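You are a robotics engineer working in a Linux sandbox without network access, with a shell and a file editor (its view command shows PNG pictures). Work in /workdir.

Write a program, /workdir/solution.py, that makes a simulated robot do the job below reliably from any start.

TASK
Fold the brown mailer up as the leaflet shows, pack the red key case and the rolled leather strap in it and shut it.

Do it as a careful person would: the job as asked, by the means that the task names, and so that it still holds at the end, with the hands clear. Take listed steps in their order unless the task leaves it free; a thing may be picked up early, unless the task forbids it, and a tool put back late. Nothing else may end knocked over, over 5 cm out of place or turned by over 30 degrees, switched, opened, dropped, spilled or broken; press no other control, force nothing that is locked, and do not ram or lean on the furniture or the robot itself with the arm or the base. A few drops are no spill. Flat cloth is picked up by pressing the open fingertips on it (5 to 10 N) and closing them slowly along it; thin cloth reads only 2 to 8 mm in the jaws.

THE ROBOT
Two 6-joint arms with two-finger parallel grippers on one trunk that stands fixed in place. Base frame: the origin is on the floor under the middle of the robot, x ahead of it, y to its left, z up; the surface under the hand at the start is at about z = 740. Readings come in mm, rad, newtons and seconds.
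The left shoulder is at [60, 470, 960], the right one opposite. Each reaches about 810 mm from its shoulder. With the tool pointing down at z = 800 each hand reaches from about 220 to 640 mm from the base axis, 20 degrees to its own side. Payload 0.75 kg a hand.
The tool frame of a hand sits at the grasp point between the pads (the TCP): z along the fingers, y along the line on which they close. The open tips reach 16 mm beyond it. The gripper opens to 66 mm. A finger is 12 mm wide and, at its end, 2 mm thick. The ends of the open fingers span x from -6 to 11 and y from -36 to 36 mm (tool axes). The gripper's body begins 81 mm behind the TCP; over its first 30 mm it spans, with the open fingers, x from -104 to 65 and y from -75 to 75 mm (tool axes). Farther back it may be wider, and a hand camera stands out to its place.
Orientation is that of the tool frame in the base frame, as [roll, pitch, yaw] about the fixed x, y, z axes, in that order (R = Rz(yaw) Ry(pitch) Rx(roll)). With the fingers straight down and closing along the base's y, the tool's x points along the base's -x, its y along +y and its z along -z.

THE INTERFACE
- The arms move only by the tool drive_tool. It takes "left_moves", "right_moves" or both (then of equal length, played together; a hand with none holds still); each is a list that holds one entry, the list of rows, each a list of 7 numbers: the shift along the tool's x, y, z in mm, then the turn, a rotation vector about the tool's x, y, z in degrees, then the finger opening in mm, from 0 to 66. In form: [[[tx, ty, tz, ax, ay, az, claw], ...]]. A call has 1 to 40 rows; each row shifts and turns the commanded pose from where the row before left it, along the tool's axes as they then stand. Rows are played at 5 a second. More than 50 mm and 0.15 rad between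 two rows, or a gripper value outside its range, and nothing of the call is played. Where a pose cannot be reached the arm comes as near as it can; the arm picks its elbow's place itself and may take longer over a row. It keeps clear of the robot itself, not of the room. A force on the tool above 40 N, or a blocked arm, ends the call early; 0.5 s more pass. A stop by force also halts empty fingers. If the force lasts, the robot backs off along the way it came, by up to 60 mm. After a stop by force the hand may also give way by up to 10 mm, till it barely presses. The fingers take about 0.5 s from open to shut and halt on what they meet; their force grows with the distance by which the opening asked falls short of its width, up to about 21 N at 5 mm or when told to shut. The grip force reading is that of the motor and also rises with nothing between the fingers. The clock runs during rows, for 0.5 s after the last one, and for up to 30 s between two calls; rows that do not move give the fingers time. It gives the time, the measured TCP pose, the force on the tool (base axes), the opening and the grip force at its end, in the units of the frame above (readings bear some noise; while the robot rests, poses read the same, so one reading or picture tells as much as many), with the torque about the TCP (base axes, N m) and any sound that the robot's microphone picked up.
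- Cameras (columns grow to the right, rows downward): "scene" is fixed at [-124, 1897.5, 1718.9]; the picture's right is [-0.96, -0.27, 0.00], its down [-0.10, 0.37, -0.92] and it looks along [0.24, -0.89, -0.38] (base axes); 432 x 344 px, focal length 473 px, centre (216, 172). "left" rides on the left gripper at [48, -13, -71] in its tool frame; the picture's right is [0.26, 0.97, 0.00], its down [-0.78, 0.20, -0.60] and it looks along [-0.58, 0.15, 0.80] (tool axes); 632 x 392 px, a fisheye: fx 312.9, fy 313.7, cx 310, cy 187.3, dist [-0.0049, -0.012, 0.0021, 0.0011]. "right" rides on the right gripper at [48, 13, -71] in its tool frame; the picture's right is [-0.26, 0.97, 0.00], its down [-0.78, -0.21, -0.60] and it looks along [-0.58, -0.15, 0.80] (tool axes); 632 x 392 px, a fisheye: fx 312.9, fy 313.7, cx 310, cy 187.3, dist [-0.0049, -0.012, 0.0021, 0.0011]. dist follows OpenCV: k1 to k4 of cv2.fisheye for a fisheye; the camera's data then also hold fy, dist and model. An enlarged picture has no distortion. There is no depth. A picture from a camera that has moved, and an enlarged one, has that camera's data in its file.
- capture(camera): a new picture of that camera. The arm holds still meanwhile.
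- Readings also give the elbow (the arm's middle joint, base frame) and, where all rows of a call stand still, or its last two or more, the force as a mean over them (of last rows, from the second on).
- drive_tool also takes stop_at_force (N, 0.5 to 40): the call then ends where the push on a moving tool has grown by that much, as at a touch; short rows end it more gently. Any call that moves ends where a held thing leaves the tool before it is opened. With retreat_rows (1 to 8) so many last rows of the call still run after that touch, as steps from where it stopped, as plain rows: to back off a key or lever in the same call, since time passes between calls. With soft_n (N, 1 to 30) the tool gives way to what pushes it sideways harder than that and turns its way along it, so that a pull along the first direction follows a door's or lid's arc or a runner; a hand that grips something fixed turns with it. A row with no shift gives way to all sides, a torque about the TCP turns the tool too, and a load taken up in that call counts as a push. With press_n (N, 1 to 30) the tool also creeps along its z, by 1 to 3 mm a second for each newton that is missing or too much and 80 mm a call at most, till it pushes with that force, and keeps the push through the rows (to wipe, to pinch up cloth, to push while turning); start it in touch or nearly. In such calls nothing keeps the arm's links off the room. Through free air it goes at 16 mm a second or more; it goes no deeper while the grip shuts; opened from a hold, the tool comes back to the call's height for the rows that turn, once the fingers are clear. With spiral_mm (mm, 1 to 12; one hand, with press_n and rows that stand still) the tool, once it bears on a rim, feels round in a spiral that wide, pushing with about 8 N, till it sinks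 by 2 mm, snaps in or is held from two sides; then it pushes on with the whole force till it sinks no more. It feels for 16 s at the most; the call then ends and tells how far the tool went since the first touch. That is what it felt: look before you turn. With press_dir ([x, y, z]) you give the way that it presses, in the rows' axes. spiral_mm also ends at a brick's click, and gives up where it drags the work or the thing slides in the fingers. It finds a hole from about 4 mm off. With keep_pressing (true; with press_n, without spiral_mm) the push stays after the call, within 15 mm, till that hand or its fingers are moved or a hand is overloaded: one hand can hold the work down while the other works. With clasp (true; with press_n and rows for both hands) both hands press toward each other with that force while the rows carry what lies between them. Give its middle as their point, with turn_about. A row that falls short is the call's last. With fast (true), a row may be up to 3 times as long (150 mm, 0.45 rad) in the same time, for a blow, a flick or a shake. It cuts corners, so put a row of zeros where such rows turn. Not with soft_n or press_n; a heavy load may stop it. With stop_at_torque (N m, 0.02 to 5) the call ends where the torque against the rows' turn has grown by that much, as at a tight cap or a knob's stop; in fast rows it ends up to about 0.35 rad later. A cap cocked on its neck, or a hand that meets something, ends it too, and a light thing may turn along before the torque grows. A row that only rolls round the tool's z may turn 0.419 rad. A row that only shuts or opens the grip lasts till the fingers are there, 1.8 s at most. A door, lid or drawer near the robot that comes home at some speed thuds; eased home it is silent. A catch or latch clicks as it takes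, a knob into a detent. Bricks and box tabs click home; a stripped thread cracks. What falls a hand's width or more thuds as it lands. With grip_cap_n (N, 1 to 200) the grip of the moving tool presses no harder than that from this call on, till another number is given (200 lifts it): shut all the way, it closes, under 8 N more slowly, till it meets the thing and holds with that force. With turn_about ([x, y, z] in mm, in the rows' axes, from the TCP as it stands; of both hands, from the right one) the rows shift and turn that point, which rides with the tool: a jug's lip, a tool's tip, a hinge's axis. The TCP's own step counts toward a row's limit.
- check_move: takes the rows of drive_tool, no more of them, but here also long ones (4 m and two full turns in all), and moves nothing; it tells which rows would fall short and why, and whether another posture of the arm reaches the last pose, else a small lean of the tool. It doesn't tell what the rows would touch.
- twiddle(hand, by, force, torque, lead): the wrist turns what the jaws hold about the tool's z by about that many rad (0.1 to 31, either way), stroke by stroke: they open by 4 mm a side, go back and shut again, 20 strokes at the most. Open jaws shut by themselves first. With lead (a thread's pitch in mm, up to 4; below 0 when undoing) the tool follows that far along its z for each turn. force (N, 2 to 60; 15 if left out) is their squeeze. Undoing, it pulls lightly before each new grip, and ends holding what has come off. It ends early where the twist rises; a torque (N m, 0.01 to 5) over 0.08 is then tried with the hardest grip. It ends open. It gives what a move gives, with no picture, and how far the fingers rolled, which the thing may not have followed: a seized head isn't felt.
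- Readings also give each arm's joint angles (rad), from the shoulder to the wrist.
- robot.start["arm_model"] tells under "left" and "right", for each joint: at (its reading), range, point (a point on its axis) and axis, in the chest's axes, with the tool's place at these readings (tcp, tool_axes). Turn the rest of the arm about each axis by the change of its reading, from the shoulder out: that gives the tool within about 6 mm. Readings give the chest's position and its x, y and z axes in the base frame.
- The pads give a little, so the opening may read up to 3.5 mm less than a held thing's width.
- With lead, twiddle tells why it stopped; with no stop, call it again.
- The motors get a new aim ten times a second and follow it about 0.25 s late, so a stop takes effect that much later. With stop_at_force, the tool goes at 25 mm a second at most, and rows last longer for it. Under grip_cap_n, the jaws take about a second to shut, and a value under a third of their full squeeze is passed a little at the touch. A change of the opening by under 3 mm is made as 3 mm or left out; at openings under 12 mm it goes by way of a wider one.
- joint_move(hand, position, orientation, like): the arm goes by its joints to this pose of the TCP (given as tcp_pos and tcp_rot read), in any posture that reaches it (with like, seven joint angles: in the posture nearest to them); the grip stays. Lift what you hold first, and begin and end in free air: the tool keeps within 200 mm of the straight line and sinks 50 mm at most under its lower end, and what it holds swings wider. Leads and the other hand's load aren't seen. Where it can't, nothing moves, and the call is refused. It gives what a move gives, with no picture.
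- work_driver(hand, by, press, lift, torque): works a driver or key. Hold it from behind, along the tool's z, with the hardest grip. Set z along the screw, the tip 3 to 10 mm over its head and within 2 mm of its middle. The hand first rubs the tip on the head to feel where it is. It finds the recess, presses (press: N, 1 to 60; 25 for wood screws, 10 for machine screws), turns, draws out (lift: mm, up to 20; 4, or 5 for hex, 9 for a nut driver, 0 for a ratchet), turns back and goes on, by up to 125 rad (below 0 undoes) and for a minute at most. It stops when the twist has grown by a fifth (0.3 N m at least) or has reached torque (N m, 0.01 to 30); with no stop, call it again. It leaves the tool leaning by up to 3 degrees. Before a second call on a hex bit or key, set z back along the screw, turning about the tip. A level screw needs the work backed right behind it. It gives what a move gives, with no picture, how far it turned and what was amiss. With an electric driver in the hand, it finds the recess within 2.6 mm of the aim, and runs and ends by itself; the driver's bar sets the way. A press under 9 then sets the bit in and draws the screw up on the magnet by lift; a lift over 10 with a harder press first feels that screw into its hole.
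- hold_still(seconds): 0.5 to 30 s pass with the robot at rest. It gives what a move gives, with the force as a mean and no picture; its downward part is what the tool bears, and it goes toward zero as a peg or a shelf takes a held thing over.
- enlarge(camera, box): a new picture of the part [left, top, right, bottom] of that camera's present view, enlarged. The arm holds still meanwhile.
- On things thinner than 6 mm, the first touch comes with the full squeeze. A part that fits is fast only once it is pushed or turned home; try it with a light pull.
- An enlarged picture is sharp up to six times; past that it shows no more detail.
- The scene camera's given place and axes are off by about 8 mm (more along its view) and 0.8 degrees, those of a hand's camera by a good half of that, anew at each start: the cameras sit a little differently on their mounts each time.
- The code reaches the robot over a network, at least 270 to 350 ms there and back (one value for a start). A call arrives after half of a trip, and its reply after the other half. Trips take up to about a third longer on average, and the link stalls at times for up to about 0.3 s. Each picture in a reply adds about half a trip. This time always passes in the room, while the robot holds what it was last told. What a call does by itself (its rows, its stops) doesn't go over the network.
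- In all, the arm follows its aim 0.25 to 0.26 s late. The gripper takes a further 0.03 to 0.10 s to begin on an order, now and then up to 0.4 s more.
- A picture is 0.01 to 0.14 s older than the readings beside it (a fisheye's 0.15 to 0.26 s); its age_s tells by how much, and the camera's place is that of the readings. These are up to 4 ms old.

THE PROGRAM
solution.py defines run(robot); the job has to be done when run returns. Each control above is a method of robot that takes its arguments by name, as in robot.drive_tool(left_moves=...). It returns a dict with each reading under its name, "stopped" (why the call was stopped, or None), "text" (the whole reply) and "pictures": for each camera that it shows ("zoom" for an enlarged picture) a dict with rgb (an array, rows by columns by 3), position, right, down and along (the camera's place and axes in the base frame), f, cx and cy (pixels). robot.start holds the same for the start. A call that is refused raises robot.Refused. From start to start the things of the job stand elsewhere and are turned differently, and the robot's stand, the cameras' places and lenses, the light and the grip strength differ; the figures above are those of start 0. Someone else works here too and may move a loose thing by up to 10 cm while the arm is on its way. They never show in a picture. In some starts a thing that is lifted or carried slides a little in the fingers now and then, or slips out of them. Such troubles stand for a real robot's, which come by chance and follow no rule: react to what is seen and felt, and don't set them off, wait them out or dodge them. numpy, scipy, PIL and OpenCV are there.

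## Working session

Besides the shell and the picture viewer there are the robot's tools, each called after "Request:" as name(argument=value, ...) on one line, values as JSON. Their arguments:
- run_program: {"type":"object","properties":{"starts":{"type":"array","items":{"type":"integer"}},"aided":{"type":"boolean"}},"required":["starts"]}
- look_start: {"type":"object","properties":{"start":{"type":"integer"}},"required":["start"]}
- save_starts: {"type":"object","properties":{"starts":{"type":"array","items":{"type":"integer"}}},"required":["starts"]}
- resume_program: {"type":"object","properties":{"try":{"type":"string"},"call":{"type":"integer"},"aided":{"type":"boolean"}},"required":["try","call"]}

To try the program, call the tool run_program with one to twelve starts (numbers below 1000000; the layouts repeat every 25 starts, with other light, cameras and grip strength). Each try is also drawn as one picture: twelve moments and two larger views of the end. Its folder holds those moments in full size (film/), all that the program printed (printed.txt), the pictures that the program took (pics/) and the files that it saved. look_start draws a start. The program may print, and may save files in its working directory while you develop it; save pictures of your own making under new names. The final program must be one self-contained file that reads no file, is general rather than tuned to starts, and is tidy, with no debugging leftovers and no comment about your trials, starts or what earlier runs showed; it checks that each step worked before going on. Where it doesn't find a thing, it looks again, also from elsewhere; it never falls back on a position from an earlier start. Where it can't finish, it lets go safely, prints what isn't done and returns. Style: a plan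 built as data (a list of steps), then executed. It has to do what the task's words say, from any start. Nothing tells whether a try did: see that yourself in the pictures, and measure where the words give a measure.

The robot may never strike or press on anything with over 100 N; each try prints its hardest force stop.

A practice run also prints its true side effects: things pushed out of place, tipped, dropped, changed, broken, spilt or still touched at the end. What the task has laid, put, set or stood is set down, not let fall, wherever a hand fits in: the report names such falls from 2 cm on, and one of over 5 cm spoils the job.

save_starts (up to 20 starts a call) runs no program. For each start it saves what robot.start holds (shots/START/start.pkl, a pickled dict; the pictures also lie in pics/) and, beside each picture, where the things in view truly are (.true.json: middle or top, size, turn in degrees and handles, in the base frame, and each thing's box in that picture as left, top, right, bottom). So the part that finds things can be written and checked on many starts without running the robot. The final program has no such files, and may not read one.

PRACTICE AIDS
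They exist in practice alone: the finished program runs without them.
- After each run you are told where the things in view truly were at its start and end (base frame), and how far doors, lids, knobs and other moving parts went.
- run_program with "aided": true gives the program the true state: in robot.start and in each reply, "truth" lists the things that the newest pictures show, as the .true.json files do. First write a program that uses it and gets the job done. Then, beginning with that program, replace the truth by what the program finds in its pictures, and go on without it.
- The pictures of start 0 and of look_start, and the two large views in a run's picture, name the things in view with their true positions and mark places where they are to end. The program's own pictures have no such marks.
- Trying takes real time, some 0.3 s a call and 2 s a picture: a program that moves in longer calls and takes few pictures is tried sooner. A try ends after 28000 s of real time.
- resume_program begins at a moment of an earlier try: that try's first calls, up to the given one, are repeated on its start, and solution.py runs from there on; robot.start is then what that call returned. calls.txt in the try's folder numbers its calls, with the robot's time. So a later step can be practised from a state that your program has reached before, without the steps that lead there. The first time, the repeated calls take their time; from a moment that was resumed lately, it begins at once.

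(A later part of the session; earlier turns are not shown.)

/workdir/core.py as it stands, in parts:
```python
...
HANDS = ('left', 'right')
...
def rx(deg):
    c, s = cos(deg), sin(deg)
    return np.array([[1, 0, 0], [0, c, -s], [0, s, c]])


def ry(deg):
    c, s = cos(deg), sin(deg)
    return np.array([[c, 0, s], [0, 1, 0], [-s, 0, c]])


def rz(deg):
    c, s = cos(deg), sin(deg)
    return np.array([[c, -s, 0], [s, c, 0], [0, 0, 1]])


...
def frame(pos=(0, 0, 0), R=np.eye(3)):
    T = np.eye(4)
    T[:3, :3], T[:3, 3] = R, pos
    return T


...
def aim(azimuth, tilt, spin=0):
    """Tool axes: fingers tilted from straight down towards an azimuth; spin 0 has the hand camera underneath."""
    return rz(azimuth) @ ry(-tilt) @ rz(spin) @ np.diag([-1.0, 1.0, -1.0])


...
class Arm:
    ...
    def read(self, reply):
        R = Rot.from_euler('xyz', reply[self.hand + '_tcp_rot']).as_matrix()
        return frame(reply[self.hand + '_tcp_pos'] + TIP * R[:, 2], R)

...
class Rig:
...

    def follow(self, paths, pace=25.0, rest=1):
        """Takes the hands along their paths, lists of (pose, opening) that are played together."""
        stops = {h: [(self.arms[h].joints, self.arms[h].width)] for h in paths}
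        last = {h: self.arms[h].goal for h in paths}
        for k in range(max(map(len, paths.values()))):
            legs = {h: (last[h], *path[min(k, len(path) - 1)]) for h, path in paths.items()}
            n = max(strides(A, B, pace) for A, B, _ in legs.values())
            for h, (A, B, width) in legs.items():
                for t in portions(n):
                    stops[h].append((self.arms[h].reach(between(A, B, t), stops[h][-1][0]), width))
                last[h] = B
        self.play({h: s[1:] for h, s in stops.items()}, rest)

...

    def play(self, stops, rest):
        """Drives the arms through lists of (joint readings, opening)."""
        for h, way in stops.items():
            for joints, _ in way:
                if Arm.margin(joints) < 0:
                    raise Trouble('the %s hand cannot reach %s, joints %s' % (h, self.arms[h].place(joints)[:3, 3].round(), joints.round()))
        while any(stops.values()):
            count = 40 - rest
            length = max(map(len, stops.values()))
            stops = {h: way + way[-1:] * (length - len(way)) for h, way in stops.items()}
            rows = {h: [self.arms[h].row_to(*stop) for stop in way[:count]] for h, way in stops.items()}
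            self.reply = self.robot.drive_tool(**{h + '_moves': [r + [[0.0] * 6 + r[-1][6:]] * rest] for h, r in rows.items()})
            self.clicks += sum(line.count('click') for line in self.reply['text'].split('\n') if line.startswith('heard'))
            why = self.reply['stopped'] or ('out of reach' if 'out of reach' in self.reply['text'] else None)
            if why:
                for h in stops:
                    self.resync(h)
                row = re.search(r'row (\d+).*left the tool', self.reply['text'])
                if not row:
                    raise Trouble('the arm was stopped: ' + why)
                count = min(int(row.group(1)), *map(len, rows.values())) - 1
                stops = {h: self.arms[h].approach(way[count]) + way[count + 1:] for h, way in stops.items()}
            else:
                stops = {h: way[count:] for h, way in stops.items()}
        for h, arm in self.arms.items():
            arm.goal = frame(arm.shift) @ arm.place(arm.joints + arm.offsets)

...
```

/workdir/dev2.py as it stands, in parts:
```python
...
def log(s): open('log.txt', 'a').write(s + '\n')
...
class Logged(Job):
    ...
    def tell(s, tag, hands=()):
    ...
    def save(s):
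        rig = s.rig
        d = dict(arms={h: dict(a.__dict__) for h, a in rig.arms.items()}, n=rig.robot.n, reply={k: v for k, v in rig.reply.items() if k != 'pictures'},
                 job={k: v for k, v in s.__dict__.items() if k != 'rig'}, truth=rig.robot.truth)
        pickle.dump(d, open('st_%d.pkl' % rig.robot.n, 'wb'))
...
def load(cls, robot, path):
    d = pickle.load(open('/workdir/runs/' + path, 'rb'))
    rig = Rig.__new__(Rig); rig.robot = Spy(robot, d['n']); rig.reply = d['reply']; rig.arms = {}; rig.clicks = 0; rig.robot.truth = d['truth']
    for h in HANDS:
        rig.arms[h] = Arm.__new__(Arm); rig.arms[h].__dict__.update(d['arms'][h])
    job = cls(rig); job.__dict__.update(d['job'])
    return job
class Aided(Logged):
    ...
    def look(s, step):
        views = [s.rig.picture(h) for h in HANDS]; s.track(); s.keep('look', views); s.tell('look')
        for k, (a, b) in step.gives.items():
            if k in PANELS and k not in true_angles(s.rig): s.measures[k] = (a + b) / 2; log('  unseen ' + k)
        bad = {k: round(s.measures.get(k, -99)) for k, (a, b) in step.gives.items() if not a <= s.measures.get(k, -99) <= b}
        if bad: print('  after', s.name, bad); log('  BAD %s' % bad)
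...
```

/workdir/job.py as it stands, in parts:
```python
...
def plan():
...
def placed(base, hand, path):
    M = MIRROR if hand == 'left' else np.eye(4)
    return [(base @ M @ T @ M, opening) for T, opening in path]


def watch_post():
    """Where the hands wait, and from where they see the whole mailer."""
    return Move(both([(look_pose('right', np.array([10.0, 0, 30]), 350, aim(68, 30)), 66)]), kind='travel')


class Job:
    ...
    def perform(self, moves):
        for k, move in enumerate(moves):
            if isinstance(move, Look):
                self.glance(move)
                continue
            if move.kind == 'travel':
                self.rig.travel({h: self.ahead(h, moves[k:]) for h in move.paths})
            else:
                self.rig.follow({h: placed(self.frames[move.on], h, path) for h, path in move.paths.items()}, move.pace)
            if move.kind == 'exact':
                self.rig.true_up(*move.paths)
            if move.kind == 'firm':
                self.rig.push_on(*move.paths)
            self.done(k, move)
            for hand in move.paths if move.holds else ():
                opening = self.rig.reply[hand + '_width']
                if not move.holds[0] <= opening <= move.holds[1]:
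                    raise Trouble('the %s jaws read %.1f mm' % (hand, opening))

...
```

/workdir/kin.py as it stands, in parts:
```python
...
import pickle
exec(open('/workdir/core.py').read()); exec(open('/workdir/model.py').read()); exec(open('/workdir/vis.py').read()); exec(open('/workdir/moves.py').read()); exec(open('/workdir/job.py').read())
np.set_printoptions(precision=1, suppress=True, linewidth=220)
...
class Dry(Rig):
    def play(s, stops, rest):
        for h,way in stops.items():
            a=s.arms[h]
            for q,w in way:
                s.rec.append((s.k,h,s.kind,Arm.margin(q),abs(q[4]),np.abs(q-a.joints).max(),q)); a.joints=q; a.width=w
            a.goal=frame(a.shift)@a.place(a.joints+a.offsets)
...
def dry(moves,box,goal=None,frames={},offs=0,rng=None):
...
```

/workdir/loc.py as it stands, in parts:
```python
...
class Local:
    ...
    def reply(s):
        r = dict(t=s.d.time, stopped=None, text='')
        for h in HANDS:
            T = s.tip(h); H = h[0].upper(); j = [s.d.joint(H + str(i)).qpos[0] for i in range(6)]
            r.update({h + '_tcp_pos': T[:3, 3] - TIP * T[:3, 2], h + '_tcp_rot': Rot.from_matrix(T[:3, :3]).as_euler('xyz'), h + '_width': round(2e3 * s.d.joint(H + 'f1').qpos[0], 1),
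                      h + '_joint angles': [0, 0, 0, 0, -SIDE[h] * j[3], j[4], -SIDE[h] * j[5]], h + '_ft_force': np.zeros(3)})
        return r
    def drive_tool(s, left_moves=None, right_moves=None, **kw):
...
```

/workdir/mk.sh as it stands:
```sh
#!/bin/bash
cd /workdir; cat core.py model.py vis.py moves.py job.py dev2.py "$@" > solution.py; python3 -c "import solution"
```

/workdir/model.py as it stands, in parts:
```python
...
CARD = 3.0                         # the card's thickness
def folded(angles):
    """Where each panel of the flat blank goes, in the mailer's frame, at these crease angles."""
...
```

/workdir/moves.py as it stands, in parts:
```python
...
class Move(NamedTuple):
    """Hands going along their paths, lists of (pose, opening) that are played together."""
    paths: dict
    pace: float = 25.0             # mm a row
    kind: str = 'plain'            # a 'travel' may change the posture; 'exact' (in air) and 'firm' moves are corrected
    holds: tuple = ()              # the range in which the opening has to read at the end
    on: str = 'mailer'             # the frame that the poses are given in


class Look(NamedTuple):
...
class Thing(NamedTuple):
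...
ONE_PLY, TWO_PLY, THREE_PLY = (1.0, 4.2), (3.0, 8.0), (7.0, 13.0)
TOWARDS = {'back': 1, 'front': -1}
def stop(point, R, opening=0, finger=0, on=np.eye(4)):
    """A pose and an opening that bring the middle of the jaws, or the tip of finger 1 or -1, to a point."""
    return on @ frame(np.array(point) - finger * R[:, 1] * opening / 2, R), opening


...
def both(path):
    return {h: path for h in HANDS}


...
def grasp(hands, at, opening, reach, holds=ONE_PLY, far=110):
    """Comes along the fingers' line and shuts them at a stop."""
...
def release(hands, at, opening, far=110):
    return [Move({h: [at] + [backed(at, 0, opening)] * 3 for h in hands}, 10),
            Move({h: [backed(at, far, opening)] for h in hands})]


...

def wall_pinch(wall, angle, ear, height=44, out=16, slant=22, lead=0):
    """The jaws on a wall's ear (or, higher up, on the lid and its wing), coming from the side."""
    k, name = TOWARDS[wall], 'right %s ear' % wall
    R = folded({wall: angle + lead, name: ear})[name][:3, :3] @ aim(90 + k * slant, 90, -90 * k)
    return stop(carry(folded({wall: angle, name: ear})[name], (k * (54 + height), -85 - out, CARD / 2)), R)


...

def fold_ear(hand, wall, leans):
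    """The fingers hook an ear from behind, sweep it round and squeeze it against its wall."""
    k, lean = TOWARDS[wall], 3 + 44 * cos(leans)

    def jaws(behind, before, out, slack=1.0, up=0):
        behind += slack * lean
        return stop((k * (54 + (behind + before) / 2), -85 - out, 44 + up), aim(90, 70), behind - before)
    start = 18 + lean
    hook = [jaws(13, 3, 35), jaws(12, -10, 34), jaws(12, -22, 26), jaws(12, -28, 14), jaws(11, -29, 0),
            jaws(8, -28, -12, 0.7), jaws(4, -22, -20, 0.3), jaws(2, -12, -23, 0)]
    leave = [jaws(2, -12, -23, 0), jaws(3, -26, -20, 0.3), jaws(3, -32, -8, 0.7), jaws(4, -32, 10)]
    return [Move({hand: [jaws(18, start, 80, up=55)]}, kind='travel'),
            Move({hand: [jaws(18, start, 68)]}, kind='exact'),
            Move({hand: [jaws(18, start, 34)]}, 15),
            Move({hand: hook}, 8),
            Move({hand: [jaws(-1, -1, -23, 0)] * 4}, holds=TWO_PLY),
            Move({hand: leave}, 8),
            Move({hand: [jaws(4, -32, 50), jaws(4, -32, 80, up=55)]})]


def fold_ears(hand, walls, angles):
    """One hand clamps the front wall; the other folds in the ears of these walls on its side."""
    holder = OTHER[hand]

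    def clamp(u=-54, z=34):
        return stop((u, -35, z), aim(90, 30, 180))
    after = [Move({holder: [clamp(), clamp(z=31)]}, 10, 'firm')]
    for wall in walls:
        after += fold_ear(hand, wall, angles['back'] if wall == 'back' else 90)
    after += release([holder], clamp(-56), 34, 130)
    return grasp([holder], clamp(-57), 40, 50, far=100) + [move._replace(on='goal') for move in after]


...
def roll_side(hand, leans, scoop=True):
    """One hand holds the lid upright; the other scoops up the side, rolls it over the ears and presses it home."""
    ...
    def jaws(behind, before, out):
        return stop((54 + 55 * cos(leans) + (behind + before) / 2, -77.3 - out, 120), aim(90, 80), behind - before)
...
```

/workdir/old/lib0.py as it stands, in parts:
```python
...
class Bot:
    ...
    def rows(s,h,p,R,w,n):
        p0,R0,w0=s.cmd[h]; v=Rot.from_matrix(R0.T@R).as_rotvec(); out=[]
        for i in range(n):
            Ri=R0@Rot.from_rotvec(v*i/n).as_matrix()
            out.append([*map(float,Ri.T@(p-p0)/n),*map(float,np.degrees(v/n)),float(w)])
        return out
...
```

Request:
run_program(starts=[0,1,17], aided=true)

```text
start 0: the program ran to its end; ended at 610 s after 256 calls; force stops 0; side effects: none; picture: runs/055_start0/film.png
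truly, at the start (base frame, mm): brown mailer middle [321.0, -48.0, 741.0], turned -89.0 degrees; red key case middle [351.0, -379.0, 748.0], turned 94.0 degrees; brown mailer inside top [325.0, -48.0, 743.0], turned -89.0 degrees; rolled leather strap middle [370.0, 283.0, 751.0], turned -90.0 degrees; brown mailer right inner wall middle [324.0, -237.0, 741.0], turned to 0.0 degrees (shut 90.0, open 0.0); brown mailer right wall top middle [323.0, -203.0, 741.0], turned to 0.0 degrees (shut 90.0, open 0.0); brown mailer right back ear middle [407.0, -155.0, 741.0], turned to 0.0 degrees (shut 90.0, open 0.0); brown mailer left front ear middle [234.0, 59.0, 741.0], turned to -0.0 degrees (shut 90.0, open 0.0); brown mailer left wall top middle [318.0, 107.0, 741.0], turned to 0.0 degrees (shut 90.0, open 0.0); brown mailer left outer wall middle [318.0, 72.0, 741.0], turned to -0.0 degrees (shut 90.0, open 0.0); brown mailer left inner wall middle [317.0, 141.0, 741.0], turned to 0.0 degrees (shut 90.0, open 0.0); brown mailer right outer wall middle [323.0, -168.0, 741.0], turned to -0.0 degrees (shut 90.0, open 0.0); brown mailer right lid wing middle [492.0, -145.0, 741.0], turned to 0.0 degrees (shut 90.0, open 0.0); brown mailer left back ear middle [403.0, 62.0, 741.0], turned to 0.0 degrees (shut 90.0, open 0.0); brown mailer front wall middle [235.0, -50.0, 741.0], turned to 0.0 degrees (shut 90.0, open 0.0); brown mailer right front ear middle [238.0, -158.0, 741.0], turned to -0.0 degrees (shut 90.0, open 0.0)
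truly, at the end (base frame, mm): brown mailer middle [408.0, -52.0, 741.0], turned -87.0 degrees; red key case middle [351.0, -379.0, 748.0], turned 94.0 degrees; brown mailer inside top [412.0, -52.0, 743.0], turned -87.0 degrees; rolled leather strap middle [370.0, 283.0, 751.0], turned -90.0 degrees; brown mailer right front ear middle [378.0, -137.0, 775.0], turned to 92.5 degrees (shut 90.0, open 0.0); brown mailer left front ear middle [346.0, 54.0, 772.0], turned to 4.7 degrees (shut 90.0, open 0.0); brown mailer right lid wing middle [496.0, -147.0, 853.0], turned to 0.1 degrees (shut 90.0, open 0.0); brown mailer left lid wing middle [485.0, 53.0, 853.0], turned to 0.1 degrees (shut 90.0, open 0.0); brown mailer left inner wall middle [398.0, 137.0, 742.0], turned to 0.0 degrees (shut 90.0, open 0.0); brown mailer left wall top middle [399.0, 103.0, 742.0], turned to 0.0 degrees (shut 90.0, open 0.0); brown mailer right wall top middle [417.0, -206.0, 742.0], turned to 0.1 degrees (shut 90.0, open 0.0); brown mailer right back ear middle [451.0, -133.0, 777.0], turned to 93.8 degrees (shut 90.0, open 0.0); brown mailer right outer wall middle [415.0, -172.0, 742.0], turned to 0.0 degrees (shut 90.0, open 0.0); brown mailer right inner wall middle [418.0, -241.0, 742.0], turned to -0.0 degrees (shut 90.0, open 0.0); brown mailer left back ear middle [446.0, 50.0, 775.0], turned to 50.9 degrees (shut 90.0, open 0.0); brown mailer left outer wall middle [401.0, 68.0, 742.0], turned to 0.1 degrees (shut 90.0, open 0.0)
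truly, parts that move: brown mailer right inner wall turns from 90 (shut) to 0 (open) degrees: 0 at the start, 0 to 0 on the way, -0 at the end; brown mailer right wall top turns from 90 (shut) to 0 (open) degrees: 0 at the start, 0 to 0.1 on the way, 0.1 at the end; brown mailer right back ear turns from 90 (shut) to 0 (open) degrees: 0 at the start, -35.7 to 172 on the way, 93.8 at the end; brown mailer left front ear turns from 90 (shut) to 0 (open) degrees: -0 at the start, -34.8 to 89 on the way, 4.7 at the end; brown mailer left wall top turns from 90 (shut) to 0 (open) degrees: 0 at the start, 0 to 0 on the way, 0 at the end; brown mailer left outer wall turns from 90 (shut) to 0 (open) degrees: -0 at the start, -0.1 to 1.5 on the way, 0.1 at the end; brown mailer left inner wall turns from 90 (shut) to 0 (open) degrees: 0 at the start, 0 to 0 on the way, 0 at the end; brown mailer right outer wall turns from 90 (shut) to 0 (open) degrees: -0 at the start, -0 to 0.5 on the way, 0 at the end
  after s0 {'left back ear': 9}
fold in the right ears: the right jaws read 0.0 mm
  let go at s6 164
  after s6 {'right front ear': -1, 'right back ear': 74}
fold in the left ears: the left jaws read 0.0 mm
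  let go at s7 208
  after s7 {'left front ear': 5}
fold in the left ears: the left jaws read 2.1 mm
  let go at s7 237
  after s7 {'left front ear': 5, 'left back ear': 26}
fold in the left ears: the left jaws read 0.0 mm
  let go at s7 252
  after s7 {'left front ear': 5, 'left back ear': 51}
GAVE UP at 7 cannot fold in the left ears

start 1: the program ran to its end; ended at 806 s after 373 calls; force stops 1, the hardest at 40 N; side effects: none; picture: runs/055_start1/film.png
truly, at the start (base frame, mm): brown mailer middle [312.0, -113.0, 741.0], turned -57.0 degrees; red key case middle [307.0, -436.0, 748.0], turned -81.0 degrees; brown mailer inside top [315.0, -111.0, 743.0], turned -57.0 degrees; rolled leather strap middle [320.0, 283.0, 751.0], turned -90.0 degrees; brown mailer left back ear middle [323.0, 24.0, 741.0], turned to 0.0 degrees (shut 90.0, open 0.0); brown mailer left lid wing middle [400.0, 63.0, 741.0], turned to 0.0 degrees (shut 90.0, open 0.0); brown mailer back wall middle [384.0, -67.0, 741.0], turned to -0.0 degrees (shut 90.0, open 0.0); brown mailer right inner wall middle [415.0, -272.0, 741.0], turned to 0.0 degrees (shut 90.0, open 0.0); brown mailer left outer wall middle [247.0, -12.0, 741.0], turned to -0.0 degrees (shut 90.0, open 0.0); brown mailer lid middle [454.0, -21.0, 741.0], turned to -0.0 degrees (shut 90.0, open 0.0); brown mailer left wall top middle [228.0, 17.0, 741.0], turned to 0.0 degrees (shut 90.0, open 0.0); brown mailer right wall top middle [396.0, -243.0, 741.0], turned to 0.0 degrees (shut 90.0, open 0.0); brown mailer left inner wall middle [209.0, 46.0, 741.0], turned to 0.0 degrees (shut 90.0, open 0.0); brown mailer right outer wall middle [377.0, -214.0, 741.0], turned to -0.0 degrees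 (shut 90.0, open 0.0); brown mailer tuck flap middle [522.0, 22.0, 741.0], turned to -0.0 degrees (shut 90.0, open 0.0); brown mailer right front ear middle [300.0, -250.0, 741.0], turned to -0.0 degrees (shut 90.0, open 0.0)
truly, at the end (base frame, mm): brown mailer middle [430.0, -68.0, 741.0], turned -108.0 degrees; red key case middle [307.0, -436.0, 748.0], turned -81.0 degrees; brown mailer inside top [433.0, -69.0, 743.0], turned -108.0 degrees; rolled leather strap middle [320.0, 283.0, 751.0], turned -90.0 degrees; brown mailer right lid wing middle [469.0, -187.0, 855.0], turned to 1.3 degrees (shut 90.0, open 0.0); brown mailer right front ear middle [370.0, -137.0, 775.0], turned to 92.4 degrees (shut 90.0, open 0.0); brown mailer right back ear middle [438.0, -159.0, 776.0], turned to 92.7 degrees (shut 90.0, open 0.0); brown mailer right inner wall middle [370.0, -248.0, 742.0], turned to 0.0 degrees (shut 90.0, open 0.0); brown mailer right wall top middle [381.0, -215.0, 742.0], turned to 0.1 degrees (shut 90.0, open 0.0); brown mailer left inner wall middle [461.0, 26.0, 808.0], turned to 64.8 degrees (shut 90.0, open 0.0); brown mailer left wall top middle [470.0, 54.0, 793.0], turned to 43.9 degrees (shut 90.0, open 0.0); brown mailer right outer wall middle [392.0, -182.0, 741.0], turned to -0.0 degrees (shut 90.0, open 0.0); brown mailer tuck flap middle [514.0, -96.0, 934.0], turned to -0.0 degrees (shut 90.0, open 0.0); brown mailer left front ear middle [422.0, 22.0, 775.0], turned to 93.4 degrees (shut 90.0, open 0.0); brown mailer lid middle [501.0, -92.0, 855.0], turned to 1.3 degrees (shut 90.0, open 0.0); brown mailer left outer wall middle [464.0, 35.0, 766.0], turned to 49.9 degrees (shut 90.0, open 0.0)
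truly, parts that move: brown mailer left back ear turns from 90 (shut) to 0 (open) degrees: 0 at the start, -36.4 to 172 on the way, 101.9 at the end; brown mailer left lid wing turns from 90 (shut) to 0 (open) degrees: 0 at the start, 0 to 0.3 on the way, 0.2 at the end; brown mailer back wall turns from 90 (shut) to 0 (open) degrees: -0 at the start, -0 to 139.5 on the way, 90.7 at the end; brown mailer right inner wall turns from 90 (shut) to 0 (open) degrees: 0 at the start, 0 to 0.1 on the way, 0 at the end; brown mailer left outer wall turns from 90 (shut) to 0 (open) degrees: -0 at the start, -0 to 90.5 on the way, 49.9 at the end; brown mailer lid turns from 90 (shut) to 0 (open) degrees: -0 at the start, -0.4 to 2.7 on the way, 1.3 at the end; brown mailer left wall top turns from 90 (shut) to 0 (open) degrees: 0 at the start, 0 to 82.2 on the way, 43.9 at the end; brown mailer right wall top turns from 90 (shut) to 0 (open) degrees: 0 at the start, 0 to 0.2 on the way, 0.1 at the end
  after q0 {'yaw': 10}
raise the front wall: the right jaws read 0.0 mm
  let go at s5 142
  after s5 {'front': 1}
fold in the left ears: the left jaws read 0.0 mm
  let go at s7 221
  after s7 {'left front ear': -1}
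fold in the left ears: the left jaws read 2.6 mm
  let go at s7 265
  after s8 {'left outer': 51, 'left top': 46, 'left inner': 65}
roll the left side over its ears: the arm was stopped: stopped in row 3 (left hand): the force on the tool passed its limit at 40 N (the readings are from after the stop); the commanded pose is now the measured one
  let go at s8 332
  after s8 {'left outer': 45, 'left top': 46, 'left inner': 61}
roll the left side over its ears: the left jaws read 0.0 mm
  let go at s8 369
  after s8 {'left outer': 50, 'left top': 44, 'left inner': 65}
GAVE UP at 8 cannot roll the left side over its ears

start 17: the program ran to its end; ended at 206 s after 97 calls; force stops 0; side effects: none; picture: runs/055_start17/film.png
truly, at the start (base frame, mm): brown mailer middle [402.0, -122.0, 741.0], turned -109.0 degrees; red key case middle [422.0, -403.0, 748.0], turned -108.0 degrees; brown mailer inside top [406.0, -124.0, 743.0], turned -109.0 degrees; rolled leather strap middle [420.0, 283.0, 751.0], turned -90.0 degrees; brown mailer right back ear middle [446.0, -252.0, 741.0], turned to 0.0 degrees (shut 90.0, open 0.0); brown mailer right wall top middle [352.0, -269.0, 741.0], turned to 0.0 degrees (shut 90.0, open 0.0); brown mailer right inner wall middle [341.0, -301.0, 741.0], turned to 0.0 degrees (shut 90.0, open 0.0); brown mailer right outer wall middle [363.0, -236.0, 741.0], turned to -0.0 degrees (shut 90.0, open 0.0); brown mailer right lid wing middle [530.0, -272.0, 741.0], turned to 0.0 degrees (shut 90.0, open 0.0); brown mailer right front ear middle [287.0, -198.0, 741.0], turned to -0.0 degrees (shut 90.0, open 0.0); brown mailer back wall middle [483.0, -150.0, 741.0], turned to -0.0 degrees (shut 90.0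, open 0.0); brown mailer left front ear middle [358.0, 8.0, 741.0], turned to -0.0 degrees (shut 90.0, open 0.0); brown mailer lid middle [563.0, -177.0, 741.0], turned to -0.0 degrees (shut 90.0, open 0.0); brown mailer front wall middle [322.0, -94.0, 741.0], turned to 0.0 degrees (shut 90.0, open 0.0); brown mailer left outer wall middle [441.0, -9.0, 741.0], turned to -0.0 degrees (shut 90.0, open 0.0); brown mailer left wall top middle [453.0, 24.0, 741.0], turned to 0.0 degrees (shut 90.0, open 0.0)
truly, at the end (base frame, mm): brown mailer middle [362.0, 70.0, 742.0], turned -153.0 degrees; red key case middle [422.0, -403.0, 748.0], turned -108.0 degrees; brown mailer inside top [364.0, 67.0, 743.0], turned -153.0 degrees; rolled leather strap middle [420.0, 283.0, 751.0], turned -90.0 degrees; brown mailer right lid wing middle [338.0, -103.0, 816.0], turned to -0.6 degrees (shut 90.0, open 0.0); brown mailer right back ear middle [300.0, -44.0, 765.0], turned to 14.9 degrees (shut 90.0, open 0.0); brown mailer front wall middle [324.0, 146.0, 742.0], turned to 1.1 degrees (shut 90.0, open 0.0); brown mailer left front ear middle [421.0, 194.0, 742.0], turned to 0.9 degrees (shut 90.0, open 0.0); brown mailer right inner wall middle [194.0, -16.0, 743.0], turned to 0.2 degrees (shut 90.0, open 0.0); brown mailer right wall top middle [225.0, 0.0, 742.0], turned to 0.8 degrees (shut 90.0, open 0.0); brown mailer right outer wall middle [256.0, 15.0, 742.0], turned to 0.3 degrees (shut 90.0, open 0.0); brown mailer lid middle [427.0, -57.0, 816.0], turned to 0.5 degrees (shut 90.0, open 0.0); brown mailer tuck flap middle [455.0, -111.0, 868.0], turned to 0.4 degrees (shut 90.0, open 0.0); brown mailer left outer wall middle [469.0, 125.0, 742.0], turned to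 -0.0 degrees (shut 90.0, open 0.0); brown mailer right front ear middle [227.0, 95.0, 743.0], turned to 1.1 degrees (shut 90.0, open 0.0); brown mailer left wall top middle [500.0, 141.0, 742.0], turned to 0.2 degrees (shut 90.0, open 0.0)
truly, parts that move: brown mailer right back ear turns from 90 (shut) to 0 (open) degrees: 0 at the start, 0 to 86.5 on the way, 14.9 at the end; brown mailer right wall top turns from 90 (shut) to 0 (open) degrees: 0 at the start, 0 to 0.8 on the way, 0.8 at the end; brown mailer right inner wall turns from 90 (shut) to 0 (open) degrees: 0 at the start, 0 to 0.2 on the way, 0.2 at the end; brown mailer right outer wall turns from 90 (shut) to 0 (open) degrees: -0 at the start, -0 to 0.3 on the way, 0.3 at the end; brown mailer right lid wing turns from 90 (shut) to 0 (open) degrees: 0 at the start, -0.6 to 0.1 on the way, -0.6 at the end; brown mailer right front ear turns from 90 (shut) to 0 (open) degrees: -0 at the start, -0 to 1.1 on the way, 1.1 at the end; brown mailer back wall turns from 90 (shut) to 0 (open) degrees: -0 at the start, -0 to 89.8 on the way, 39.8 at the end; brown mailer left front ear turns from 90 (shut) to 0 (open) degrees: -0 at the start, -0 to 0.9 on the way, 0.9 at the end
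raise the back wall: the arm was stopped: stopped in row 3 (left hand): the arm was blocked; the commanded pose is now the measured one
  let go at s2 89
  after s2 {'back': 40}
lay the blank square: the left hand cannot reach [420. 210. 860.], joints [ -37.   27.   33.    2.   44. -174.]
  let go at q2 97
GAVE UP at 2 the right hand cannot reach [ 253. -142.  892.], joints [  61.    5.   44. -198.   -7.  167.]
```

```bash
cd /workdir && grep -A14 "== 2" runs/055_start17/log.txt | cut -c1-170; echo; grep -A13 "== 6" runs/055_start0/log.txt | head -14| cut -c1-150; grep -A13 "== 7 fold" runs/055_start0/log.txt | head -26 | cut -c1-150
```

```text
== 2 raise the back wall (call 74)
[79 165s] s2 0t  |l e(-5 5 -11) F(-10 3 2) w21.8 |r e(-3 -2 -5) F(-8 -2 2) w21.8
[82 169s] s2 1e  |l e(0 1 -1) F(3 -1 -6) w21.8 |r e(0 -1 0) F(-1 0 -6) w21.8
[83 170s] s2 2p  |l e(0 1 0) F(-9 5 4) w21.8 |r e(0 1 -1) F(-6 -4 4) w21.8
[84 172s] s2 3p box(324 -19 1)y-11t0 back=4 LbackE=45 |l e(-1 0 -1) F(10 -7 -6) w2.1 |r e(-1 2 -2) F(7 5 -1) w1.9
  TEXT 85 ['stopped in row 15 (right hand): the held thing left the tool; the commanded pose is now the measured one']
[86 179s] s2 4p box(295 45 3)y-49t2 back=73 front=1 LbackE=48 RbackE=15 |l e(5 -1 10) F(-6 2 6) w3.9 |r e(4 1 4) F(-5 -3 6) w0.0
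[87 181s] s2 5p box(384 67 4)y-58t2 LbackE=59 |l e(3 -2 12) F(-8 2 6) w3.3 |r e(4 -1 7) F(-7 -3 4) w0.0
[88 185s] s2 6p box(374 65 12)y-61t6 back=82 LbackE=57 |l e(16 2 27) F(11 -2 4) w17.8 |r e(4 1 6) F(8 4 -7) w0.0
  TEXT 89 ['stopped in row 3 (left hand): the arm was blocked; the commanded pose is now the measured one']
  LET GO
[90 189s] let go box(362 70 1)y-63t0 back=40 LbackE=42
[91 194s] s2 0t  |l e(-1 7 -5) F(6 -5 -2) w66.0 |r e(3 4 7) F(5 6 1) w66.0
[93 194s] look 
  BAD {'back': 40}
== 2 lay the blank square (call 93)
  LET GO
GAVE UP the right hand cannot reach [ 253. -142.  892.], joints [  61.    5.   44. -198.   -7.  167.]

== 6 fold in the right ears (call 152)
[153 347s] s6 0t  |l e(1 2 0) F(-6 6 1) w40.0
[155 350s] s6 1e  |l e(0 1 -1) F(4 -3 0) w40.0
[156 352s] s6 2p  |l e(1 0 0) F(-4 5 4) w40.0
[157 354s] s6 3p box(423 -32 1)y0t0 front=89 |l e(1 0 0) F(-5 6 3) w2.0
[159 356s] s6 4f box(414 -26 0)y0t0 back=71 |l e(3 1 3) F(7 -7 -4) w2.0
[160 360s] s6 5t box(414 -26 1)y0t0  |r e(-1 -1 0) F(-8 -1 4) w0.0
[161 362s] s6 6e box(413 -26 1)y0t0  |r e(-1 0 0) F(-6 -2 4) w0.0
[162 364s] s6 7p  |r e(-2 0 0) F(-6 -2 4) w0.0
[163 368s] s6 8p box(415 -22 1)y3t0 back=84 RbackE=113 |r e(8 -9 0) F(-6 -7 5) w14.2
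[164 370s] s6 9p box(416 -21 1)y3t0 back=66 |r e(2 -4 -1) F(-6 -4 4) w0.0
  LET GO
[165 373s] let go box(419 -16 0)y5t0 back=64 front=81 Louter=0 RbackE=74
[166 381s] s6 0t  |l e(1 2 1) F(6 -6 -2) w66.0 |r e(1 0 1) F(6 4 -1) w66.0
== 7 fold in the left ears (call 194)
[195 457s] s7 0t  |r e(1 1 0) F(-5 -4 0) w39.6
[196 458s] s7 1e  |r e(0 0 1) F(-4 -4 3) w39.6
[197 460s] s7 2p  |r e(1 0 0) F(-4 -5 4) w39.6
[198 463s] s7 3p box(415 -28 1)y-1t0 back=73 front=90 |r e(1 1 0) F(-4 -5 3) w2.0
[200 466s] s7 4f box(416 -30 1)y-1t0  |r e(0 2 3) F(6 6 -2) w2.0
[201 469s] s7 5t box(416 -31 1)y-1t0  |l e(2 2 0) F(-7 2 4) w0.0
[205 475s] s7 6e  |l e(-1 0 0) F(-5 2 4) w0.0
[206 477s] s7 7p box(416 -31 1)y-1t1  |l e(1 0 2) F(-4 3 4) w0.0
[207 481s] s7 8p box(421 -40 1)y-4t0 back=87 LbackE=99 |l e(12 11 -1) F(-7 7 5) w13.9
[208 483s] s7 9p box(423 -42 1)y-5t0 back=89 LbackE=84 |l e(11 10 -2) F(-2 5 3) w0.0
  LET GO
[209 486s] let go box(415 -62 0)y-3t0 back=77 front=82 LbackE=51
[210 494s] s7 0t  |l e(-1 0 0) F(7 -5 -2) w66.0 |r e(2 0 2) F(6 5 -1) w66.0
```

```bash
cd /workdir && grep -A13 "== 2 rai" runs/055_start1/log.txt | cut -c1-150; grep -A8 "== 5 rai" runs/055_start1/log.txt | cut -c1-150;  grep -A44 "== 8" runs/055_start1/log.txt | cut -c1-130 | grep -E "=|TEXT"
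```

```text
== 2 raise the back wall (call 89)
[94 194s] s2 0t  |l e(-3 5 -9) F(-6 4 3) w21.8 |r e(-5 -1 -6) F(-9 -2 2) w21.8
[97 198s] s2 1e  |l e(0 1 -1) F(0 -1 -5) w21.8 |r e(1 -1 -1) F(0 0 -6) w21.8
[98 200s] s2 2p  |l e(-1 1 0) F(-5 4 5) w21.8 |r e(0 0 -1) F(-7 -4 4) w21.8
[99 202s] s2 3p box(314 -19 2)y4t1 back=5 LbackE=45 |l e(0 -1 0) F(8 -7 -7) w2.2 |r e(1 1 -1) F(9 6 -7) w2.2
[100 206s] s2 4p box(315 -19 1)y3t0 back=89 LbackE=0 RbackE=0 |l e(0 -2 2) F(-5 1 8) w1.9 |r e(0 1 0) F(-5 0 5) w1.9
[101 209s] s2 5p box(429 -21 0)y0t0  |l e(-1 -3 2) F(-9 3 8) w1.9 |r e(0 -1 -1) F(-9 -2 5) w1.9
[102 213s] s2 6p box(431 -21 1)y0t0 back=140 LbackE=-31 RbackE=-31 |l e(0 -2 1) F(9 -5 -5) w1.9 |r e(0 0 -1) F(9 4 -7) w1.9
[103 215s] s2 7p box(431 -21 2)y0t2 back=151 LbackE=-36 RbackE=-37 |l e(0 -2 4) F(6 -3 -1) w1.9 |r e(1 0 2) F(7 3 -3) w1.9
[104 219s] s2 8p box(430 -20 1)y0t0 back=90 LbackE=0 RbackE=-1 |l e(0 -2 2) F(8 -5 -5) w1.9 |r e(1 0 -1) F(4 1 -3) w1.9
[105 221s] s2 9p box(430 -20 0)y0t0 back=78 |l e(1 0 1) F(7 -4 -6) w30.0 |r e(1 0 -1) F(7 2 -4) w30.0
[106 223s] s2 10p  |l e(2 3 -1) F(8 -3 -7) w30.0 |r e(1 -1 0) F(9 2 -8) w30.0
[109 230s] s2 0t  |l e(2 0 2) F(0 -1 -6) w65.9 |r e(1 1 3) F(5 5 0) w65.9
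[111 230s] look 
== 5 raise the front wall (call 135)
[138 298s] s5 0t  |l e(1 -1 1) F(-4 3 2) w21.8 |r e(1 1 1) F(1 1 2) w21.8
[140 301s] s5 1e  |l e(0 0 1) F(-3 4 4) w21.8 |r e(0 1 0) F(2 2 1) w21.8
[141 303s] s5 2p  |l e(0 -1 -1) F(-3 4 5) w21.8 |r e(0 -1 0) F(-3 -3 5) w21.8
[142 304s] s5 3p box(443 -8 2)y9t1 back=75 front=5 LfrontE=45 |l e(1 -3 1) F(1 -3 -6) w1.9 |r e(1 0 0) F(0 -1 -5) w0.0
  LET GO
[143 307s] let go box(444 -8 0)y9t0 front=1 LfrontE=41
[148 318s] s5 0t  |l e(1 0 1) F(-1 0 -5) w65.9 |r e(0 1 1) F(-6 -3 -1) w65.9
[150 318s] look 
== 8 roll the left side over its ears (call 269)
[273 603s] s8 3p box(429 -33 1)y0t0 back=75 |r e(2 0 0) F(-8 -3 4) w1.9
[274 605s] s8 4p box(428 -34 0)y0t0 back=90 lid=2 |r e(3 -1 0) F(9 2 -7) w1.9
[276 610s] s8 6p box(428 -35 9)y0t5 Router=5 |r e(2 -2 0) F(1 1 3) w1.9
[279 615s] s8 9p box(429 -35 1)y1t0 Linner=3 Louter=6 Ltop=3 Router=1 |l e(1 0 -1) F(-1 0 -7) w59.6 |r e(3 -2 0) F(0 -2 -5) w1.9
[280 619s] s8 10p box(430 -36 1)y1t1 Linner=6 Louter=77 Ltop=7 |l e(4 2 1) F(-6 6 1) w59.6
[281 622s] s8 11p box(430 -34 1)y1t1 Linner=1 Louter=35 Ltop=1 |l e(2 1 0) F(7 -4 -6) w59.6
[284 626s] s8 13e box(431 -34 2)y1t2 front=79 |l e(0 0 0) F(-6 2 3) w35.5
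[285 629s] s8 14p Linner=3 Louter=86 Ltop=4 |l e(2 2 -1) F(-6 6 3) w53.6
[286 631s] s8 15p box(432 -34 2)y1t2 Linner=10 Louter=90 Ltop=12 |l e(4 5 -2) F(-7 7 3) w56.2
[287 633s] s8 16p box(433 -35 2)y1t2 Linner=13 Ltop=34 |l e(7 4 1) F(-7 8 3) w56.2
[288 635s] s8 17p box(432 -35 3)y1t2 front=81 Ltop=66 |l e(6 4 2) F(-2 5 5) w59.6
[289 637s] s8 18p box(432 -34 3)y1t2 Linner=30 Ltop=79 |l e(4 1 2) F(-4 8 5) w54.4
[290 639s] s8 19p box(431 -33 3)y1t2 Linner=48 Ltop=82 |l e(3 -2 4) F(-5 8 4) w46.6
[291 640s] s8 20p front=82 Linner=67 |l e(2 -2 3) F(-4 7 4) w36.6
[292 642s] s8 21p box(431 -34 3)y1t2 LfrontE=89 Linner=79 Louter=89 |l e(2 -1 1) F(-1 0 3) w29.2
[293 644s] s8 22p box(429 -31 6)y1t1 back=91 LbackE=90 Linner=113 Louter=90 Ltop=67 |l e(0 0 -4) F(6 -11 -7) w8.1
[294 646s] s8 23p box(430 -30 6)y1t1 Linner=111 Ltop=69 lid=1 |l e(0 1 -3) F(6 -10 -6) w8.1
[296 649s] s8 25p Linner=108 |l e(1 0 0) F(-4 5 3) w16.3
[297 651s] s8 26p box(431 -30 5)y1t2 Linner=111 |l e(0 2 -8) F(4 -8 -2) w8.1
[299 654s] s8 28p box(433 -31 4)y1t3 Linner=104 |l e(2 0 1) F(-2 4 4) w26.3
[300 657s] s8 29p box(432 -28 6)y1t4 back=88 front=78 LfrontE=88 Linner=65 Louter=52 Ltop=46 |l e(2 2 -1) F(6 -11 -3) w26.3
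[303 664s] s8 31e front=81 |l e(1 0 0) F(0 1 1) w0.0
[304 667s] s8 32p box(431 -34 4)y0t3 back=90 LfrontE=101 Linner=68 Louter=56 Ltop=48 lid=3 |l e(5 -6 15) F(-1 2 16) w0.0
[305 669s] s8 33p box(430 -34 4)y1t2 LfrontE=92 Linner=65 Louter=51 Ltop=46 |l e(1 1 -1) F(8 -8 -4) w0.0
[306 671s] s8 34p box(430 -33 1)y1t0 back=79 lid=1 |r e(2 0 0) F(-8 -2 3) w40.0
[314 690s] s8 3p box(429 -34 1)y0t0 back=78 |r e(2 1 -1) F(-4 -2 3) w1.9
[315 692s] s8 4p box(428 -36 1)y0t0 back=90 |r e(2 -1 0) F(8 3 -7) w1.9
```

```bash
cd /workdir && python3 - <<'E'
s=open('core.py').read()
s=s.replace("def follow(self, paths, pace=25.0, rest=1):","def follow(self, paths, pace=25.0, rest=1, **options):")
s=s.replace("self.play({h: s[1:] for h, s in stops.items()}, rest)","self.play({h: s[1:] for h, s in stops.items()}, rest, **options)")
s=s.replace("def play(self, stops, rest):","def play(self, stops, rest, **options):")
s=s.replace("""            self.reply = self.robot.drive_tool(**{h + '_moves': [r + [[0.0] * 6 + r[-1][6:]] * rest] for h, r in rows.items()})
""","""            lists = {h + '_moves': [r + [[0.0] * 6 + r[-1][6:]] * rest] for h, r in rows.items()}
            self.reply = self.robot.drive_tool(**lists, **options)
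""")
s=s.replace("""                if not row:
""","""                if not row or any(way[0][1] == 0 and self.reply[h + '_width'] < 1 for h, way in stops.items()):
""")
open('core.py','w').write(s)
s=open('moves.py').read()
s=s.replace("""    on: str = 'mailer'             # the frame that the poses are given in
""","""    on: str = 'mailer'             # the frame that the poses are given in
    squeeze: float = 0             # the limit of the grip's force from here on, N
""")
a=s.index('def wall_pinch'); b=s.index('def fold_ear(')
s=s[:a]+'''def wall_pinch(wall, angle, ear, height=44, out=16, slant=22):
    """The jaws on a wall's ear (or, higher up, on the lid and its wing), coming from the side."""
    k, on = TOWARDS[wall], folded({wall: angle, 'right %s ear' % wall: ear})['right %s ear' % wall]
    return stop((k * (54 + height), -85 - out, CARD / 2), aim(90 + k * slant, 90, -90 * k), on=on)


def raise_wall(wall):
    """Both hands pinch the wall's ears and fold it far over, so that it springs back to about upright."""
    def pinch(angle):
        ear = np.interp(angle, (15, 60, 90, 120, 150, 170), (43, 25, 0, -22, -36, -42))
        return wall_pinch(wall, angle, ear, np.interp(angle, (0, 90), (41, 44)), slant=np.interp(angle, (0, 60), (8, 22)))

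    def sweep(start, end):
        return Move(both([pinch(a) for a in np.linspace(start, end, 6)[1:]]), 14, holds=ONE_PLY)
    after = [Move(both([pinch(90)]), 14, holds=ONE_PLY), sweep(90, 140), sweep(140, 154), sweep(154, 90)]
    after += release(HANDS, pinch(88), 30, 80)
    return grasp(HANDS, pinch(0), 22, 45, far=90) + [sweep(0, 12), sweep(12, 90)] + [move._replace(on='goal') for move in after]


'''+s[b:]
a=s.index('    hook = [jaws(13, 3, 35)'); b=s.index('def fold_ears')
s=s[:a]+'''    hook = [jaws(13, 3, 35), jaws(12, -10, 34), jaws(12, -22, 26), jaws(12, -29, 14), jaws(11, -32, 0),
            jaws(9, -31, -14, 0.8), jaws(7, -28, -26, 0.6)]
    leave = [jaws(2, -12, -29, 0), jaws(3, -28, -22, 0.3), jaws(3, -33, -8, 0.7), jaws(4, -33, 10)]
    return [Move({hand: [jaws(18, start, 80, up=55)]}, kind='travel'),
            Move({hand: [jaws(18, start, 68)]}, kind='exact'),
            Move({hand: [jaws(18, start, 34)]}, 15),
            Move({hand: hook}, 8, 'firm'),
            Move({hand: [jaws(4, -20, -34, 0.3), jaws(2, -11, -34, 0)]}, 6),
            Move({hand: [jaws(-1, -1, -30, 0)] * 4}, holds=TWO_PLY),
            Move({hand: leave}, 8),
            Move({hand: [jaws(4, -33, 50), jaws(4, -33, 80, up=55)]})]


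'''+s[b:]
open('moves.py','w').write(s)
s=open('job.py').read()
s=s.replace("""                self.rig.follow({h: placed(self.frames[move.on], h, path) for h, path in move.paths.items()}, move.pace)
""","""                paths = {h: placed(self.frames[move.on], h, path) for h, path in move.paths.items()}
                self.rig.follow(paths, move.pace, **({'grip_cap_n': move.squeeze} if move.squeeze else {}))
""")
open('job.py','w').write(s)
s=open('kin.py').read()
s=s.replace("def play(s, stops, rest):","def play(s, stops, rest, **o):")
open('kin.py','w').write(s)
E
cat > k3.py <<'E'
exec(open('kin.py').read())
F=lambda x,y=-25,a=0: frame((x,y,740),rz(a))
for a in (-7,7): print(dry(raise_wall('back'),F(344,-45,a),F(432))[0],dry(raise_wall('front'),F(454,-45,a),F(432))[0])
E
python3 k3.py; cat > r1.py <<'E'
def run(robot):
    job = load(Aided, robot, '055_start1/st_269.pkl'); TOL=0.5
    def tips(out, z, tilt, opening):
        lean = np.interp(tilt, (12, 23, 30), (30, 14, 5))
        return stop((8, -out, z), rx(tilt) @ ry(-lean) @ aim(90, 0, -90), opening, 1)
    for hand in HANDS:
        job.name = hand[0]; mv = roll_side(hand, job.measures['back']); job.perform(mv[:23]); job.rig.clicks = 0
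        for N in (5, 8, 12):
            job.name = '%sN%d' % (hand[0], N)
            try:
                job.perform([Move({hand: [tips(77, 26, 0, 15)] * 2}), Move({hand: [tips(77, 44, 0, 15)] * 2}, 8),
                    Move({hand: [tips(85, 44, 0, 0)] * 7}, squeeze=N), Move({hand: [tips(85, 30, 0, 0)]}, 4), Move({hand: [tips(85, 22, 0, 0)]}, 4), Move({hand: [tips(85, 15, 0, 0)]}, 4)])
            except Trouble as e: log(str(e))
            job.tell('after'); log('clicks %d' % job.rig.clicks)
            if job.rig.clicks >= 2: break
        job.name = hand[0] + 'end'
        job.perform([Move({hand: [tips(77, 22, 0, 15)] * 2}, squeeze=200)] + mv[28:] + [watch_post()]); job.look(plan()[8 + (hand == 'right')])
    job.save()
E
./mk.sh r1.py
```

```text
margin 8@3l pitch 35@8l step 9@5r margin 19@5l pitch 32@4r step 10@7l
margin 14@7l pitch 31@5l step 10@5l margin 22@5r pitch 23@4l step 10@7l
```

Request:
resume_program(try="055_start1", call=269, aided=true)

```text
start 1: the program ran to its end; ended at 809 s after 106 calls; force stops 0; side effects: none; picture: runs/056_start1/film.png
truly, at the start (base frame, mm): brown mailer middle [312.0, -113.0, 741.0], turned -57.0 degrees; red key case middle [307.0, -436.0, 748.0], turned -81.0 degrees; brown mailer inside top [315.0, -111.0, 743.0], turned -57.0 degrees; rolled leather strap middle [320.0, 283.0, 751.0], turned -90.0 degrees; brown mailer left back ear middle [323.0, 24.0, 741.0], turned to 0.0 degrees (shut 90.0, open 0.0); brown mailer left lid wing middle [400.0, 63.0, 741.0], turned to 0.0 degrees (shut 90.0, open 0.0); brown mailer back wall middle [384.0, -67.0, 741.0], turned to -0.0 degrees (shut 90.0, open 0.0); brown mailer right inner wall middle [415.0, -272.0, 741.0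], turned to 0.0 degrees (shut 90.0, open 0.0); brown mailer left outer wall middle [247.0, -12.0, 741.0], turned to -0.0 degrees (shut 90.0, open 0.0); brown mailer lid middle [454.0, -21.0, 741.0], turned to -0.0 degrees (shut 90.0, open 0.0); brown mailer left wall top middle [228.0, 17.0, 741.0], turned to 0.0 degrees (shut 90.0, open 0.0); brown mailer right wall top middle [396.0, -243.0, 741.0], turned to 0.0 degrees (shut 90.0, open 0.0); brown mailer left inner wall middle [209.0, 46.0, 741.0], turned to 0.0 degrees (shut 90.0, open 0.0); brown mailer right outer wall middle [377.0, -214.0, 741.0], turned to -0.0 degrees (shut 90.0, open 0.0); brown mailer tuck flap middle [522.0, 22.0, 741.0], turned to -0.0 degrees (shut 90.0, open 0.0); brown mailer right front ear middle [300.0, -250.0, 741.0], turned to -0.0 degrees (shut 90.0, open 0.0)
truly, at the end (base frame, mm): brown mailer middle [435.0, -35.0, 741.0], turned -88.0 degrees; red key case middle [307.0, -436.0, 748.0], turned -81.0 degrees; brown mailer inside top [439.0, -35.0, 743.0], turned -88.0 degrees; rolled leather strap middle [320.0, 283.0, 751.0], turned -90.0 degrees; brown mailer left wall top middle [433.0, 50.0, 805.0], turned to 77.9 degrees (shut 90.0, open 0.0); brown mailer left lid wing middle [488.0, 67.0, 857.0], turned to 0.2 degrees (shut 90.0, open 0.0); brown mailer right lid wing middle [494.0, -134.0, 857.0], turned to 0.0 degrees (shut 90.0, open 0.0); brown mailer right wall top middle [437.0, -120.0, 805.0], turned to 82.5 degrees (shut 90.0, open 0.0); brown mailer left outer wall middle [432.0, 53.0, 773.0], turned to 89.7 degrees (shut 90.0, open 0.0); brown mailer right outer wall middle [438.0, -124.0, 773.0], turned to 89.6 degrees (shut 90.0, open 0.0); brown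 mailer left inner wall middle [433.0, 46.0, 775.0], turned to 101.3 degrees (shut 90.0, open 0.0); brown mailer right inner wall middle [437.0, -117.0, 774.0], turned to 96.8 degrees (shut 90.0, open 0.0); brown mailer tuck flap middle [491.0, -34.0, 937.0], turned to 0.0 degrees (shut 90.0, open 0.0); brown mailer lid middle [491.0, -34.0, 857.0], turned to 1.0 degrees (shut 90.0, open 0.0); brown mailer front wall middle [380.0, -37.0, 773.0], turned to 87.7 degrees (shut 90.0, open 0.0); brown mailer back wall middle [490.0, -34.0, 773.0], turned to 88.7 degrees (shut 90.0, open 0.0)
truly, parts that move: brown mailer left back ear turns from 90 (shut) to 0 (open) degrees: 0 at the start, -36.4 to 172 on the way, 89.5 at the end; brown mailer left lid wing turns from 90 (shut) to 0 (open) degrees: 0 at the start, 0 to 0.3 on the way, 0.2 at the end; brown mailer back wall turns from 90 (shut) to 0 (open) degrees: -0 at the start, -0 to 139.5 on the way, 88.7 at the end; brown mailer right inner wall turns from 90 (shut) to 0 (open) degrees: 0 at the start, 0 to 111.3 on the way, 96.8 at the end; brown mailer left outer wall turns from 90 (shut) to 0 (open) degrees: -0 at the start, -0 to 90.5 on the way, 89.7 at the end; brown mailer lid turns from 90 (shut) to 0 (open) degrees: -0 at the start, -0.5 to 2.8 on the way, 1 at the end; brown mailer left wall top turns from 90 (shut) to 0 (open) degrees: 0 at the start, 0 to 82.6 on the way, 77.9 at the end; brown mailer right wall top turns from 90 (shut) to 0 (open) degrees: 0 at the start, 0 to 94.1 on the way, 82.5 at the end
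```

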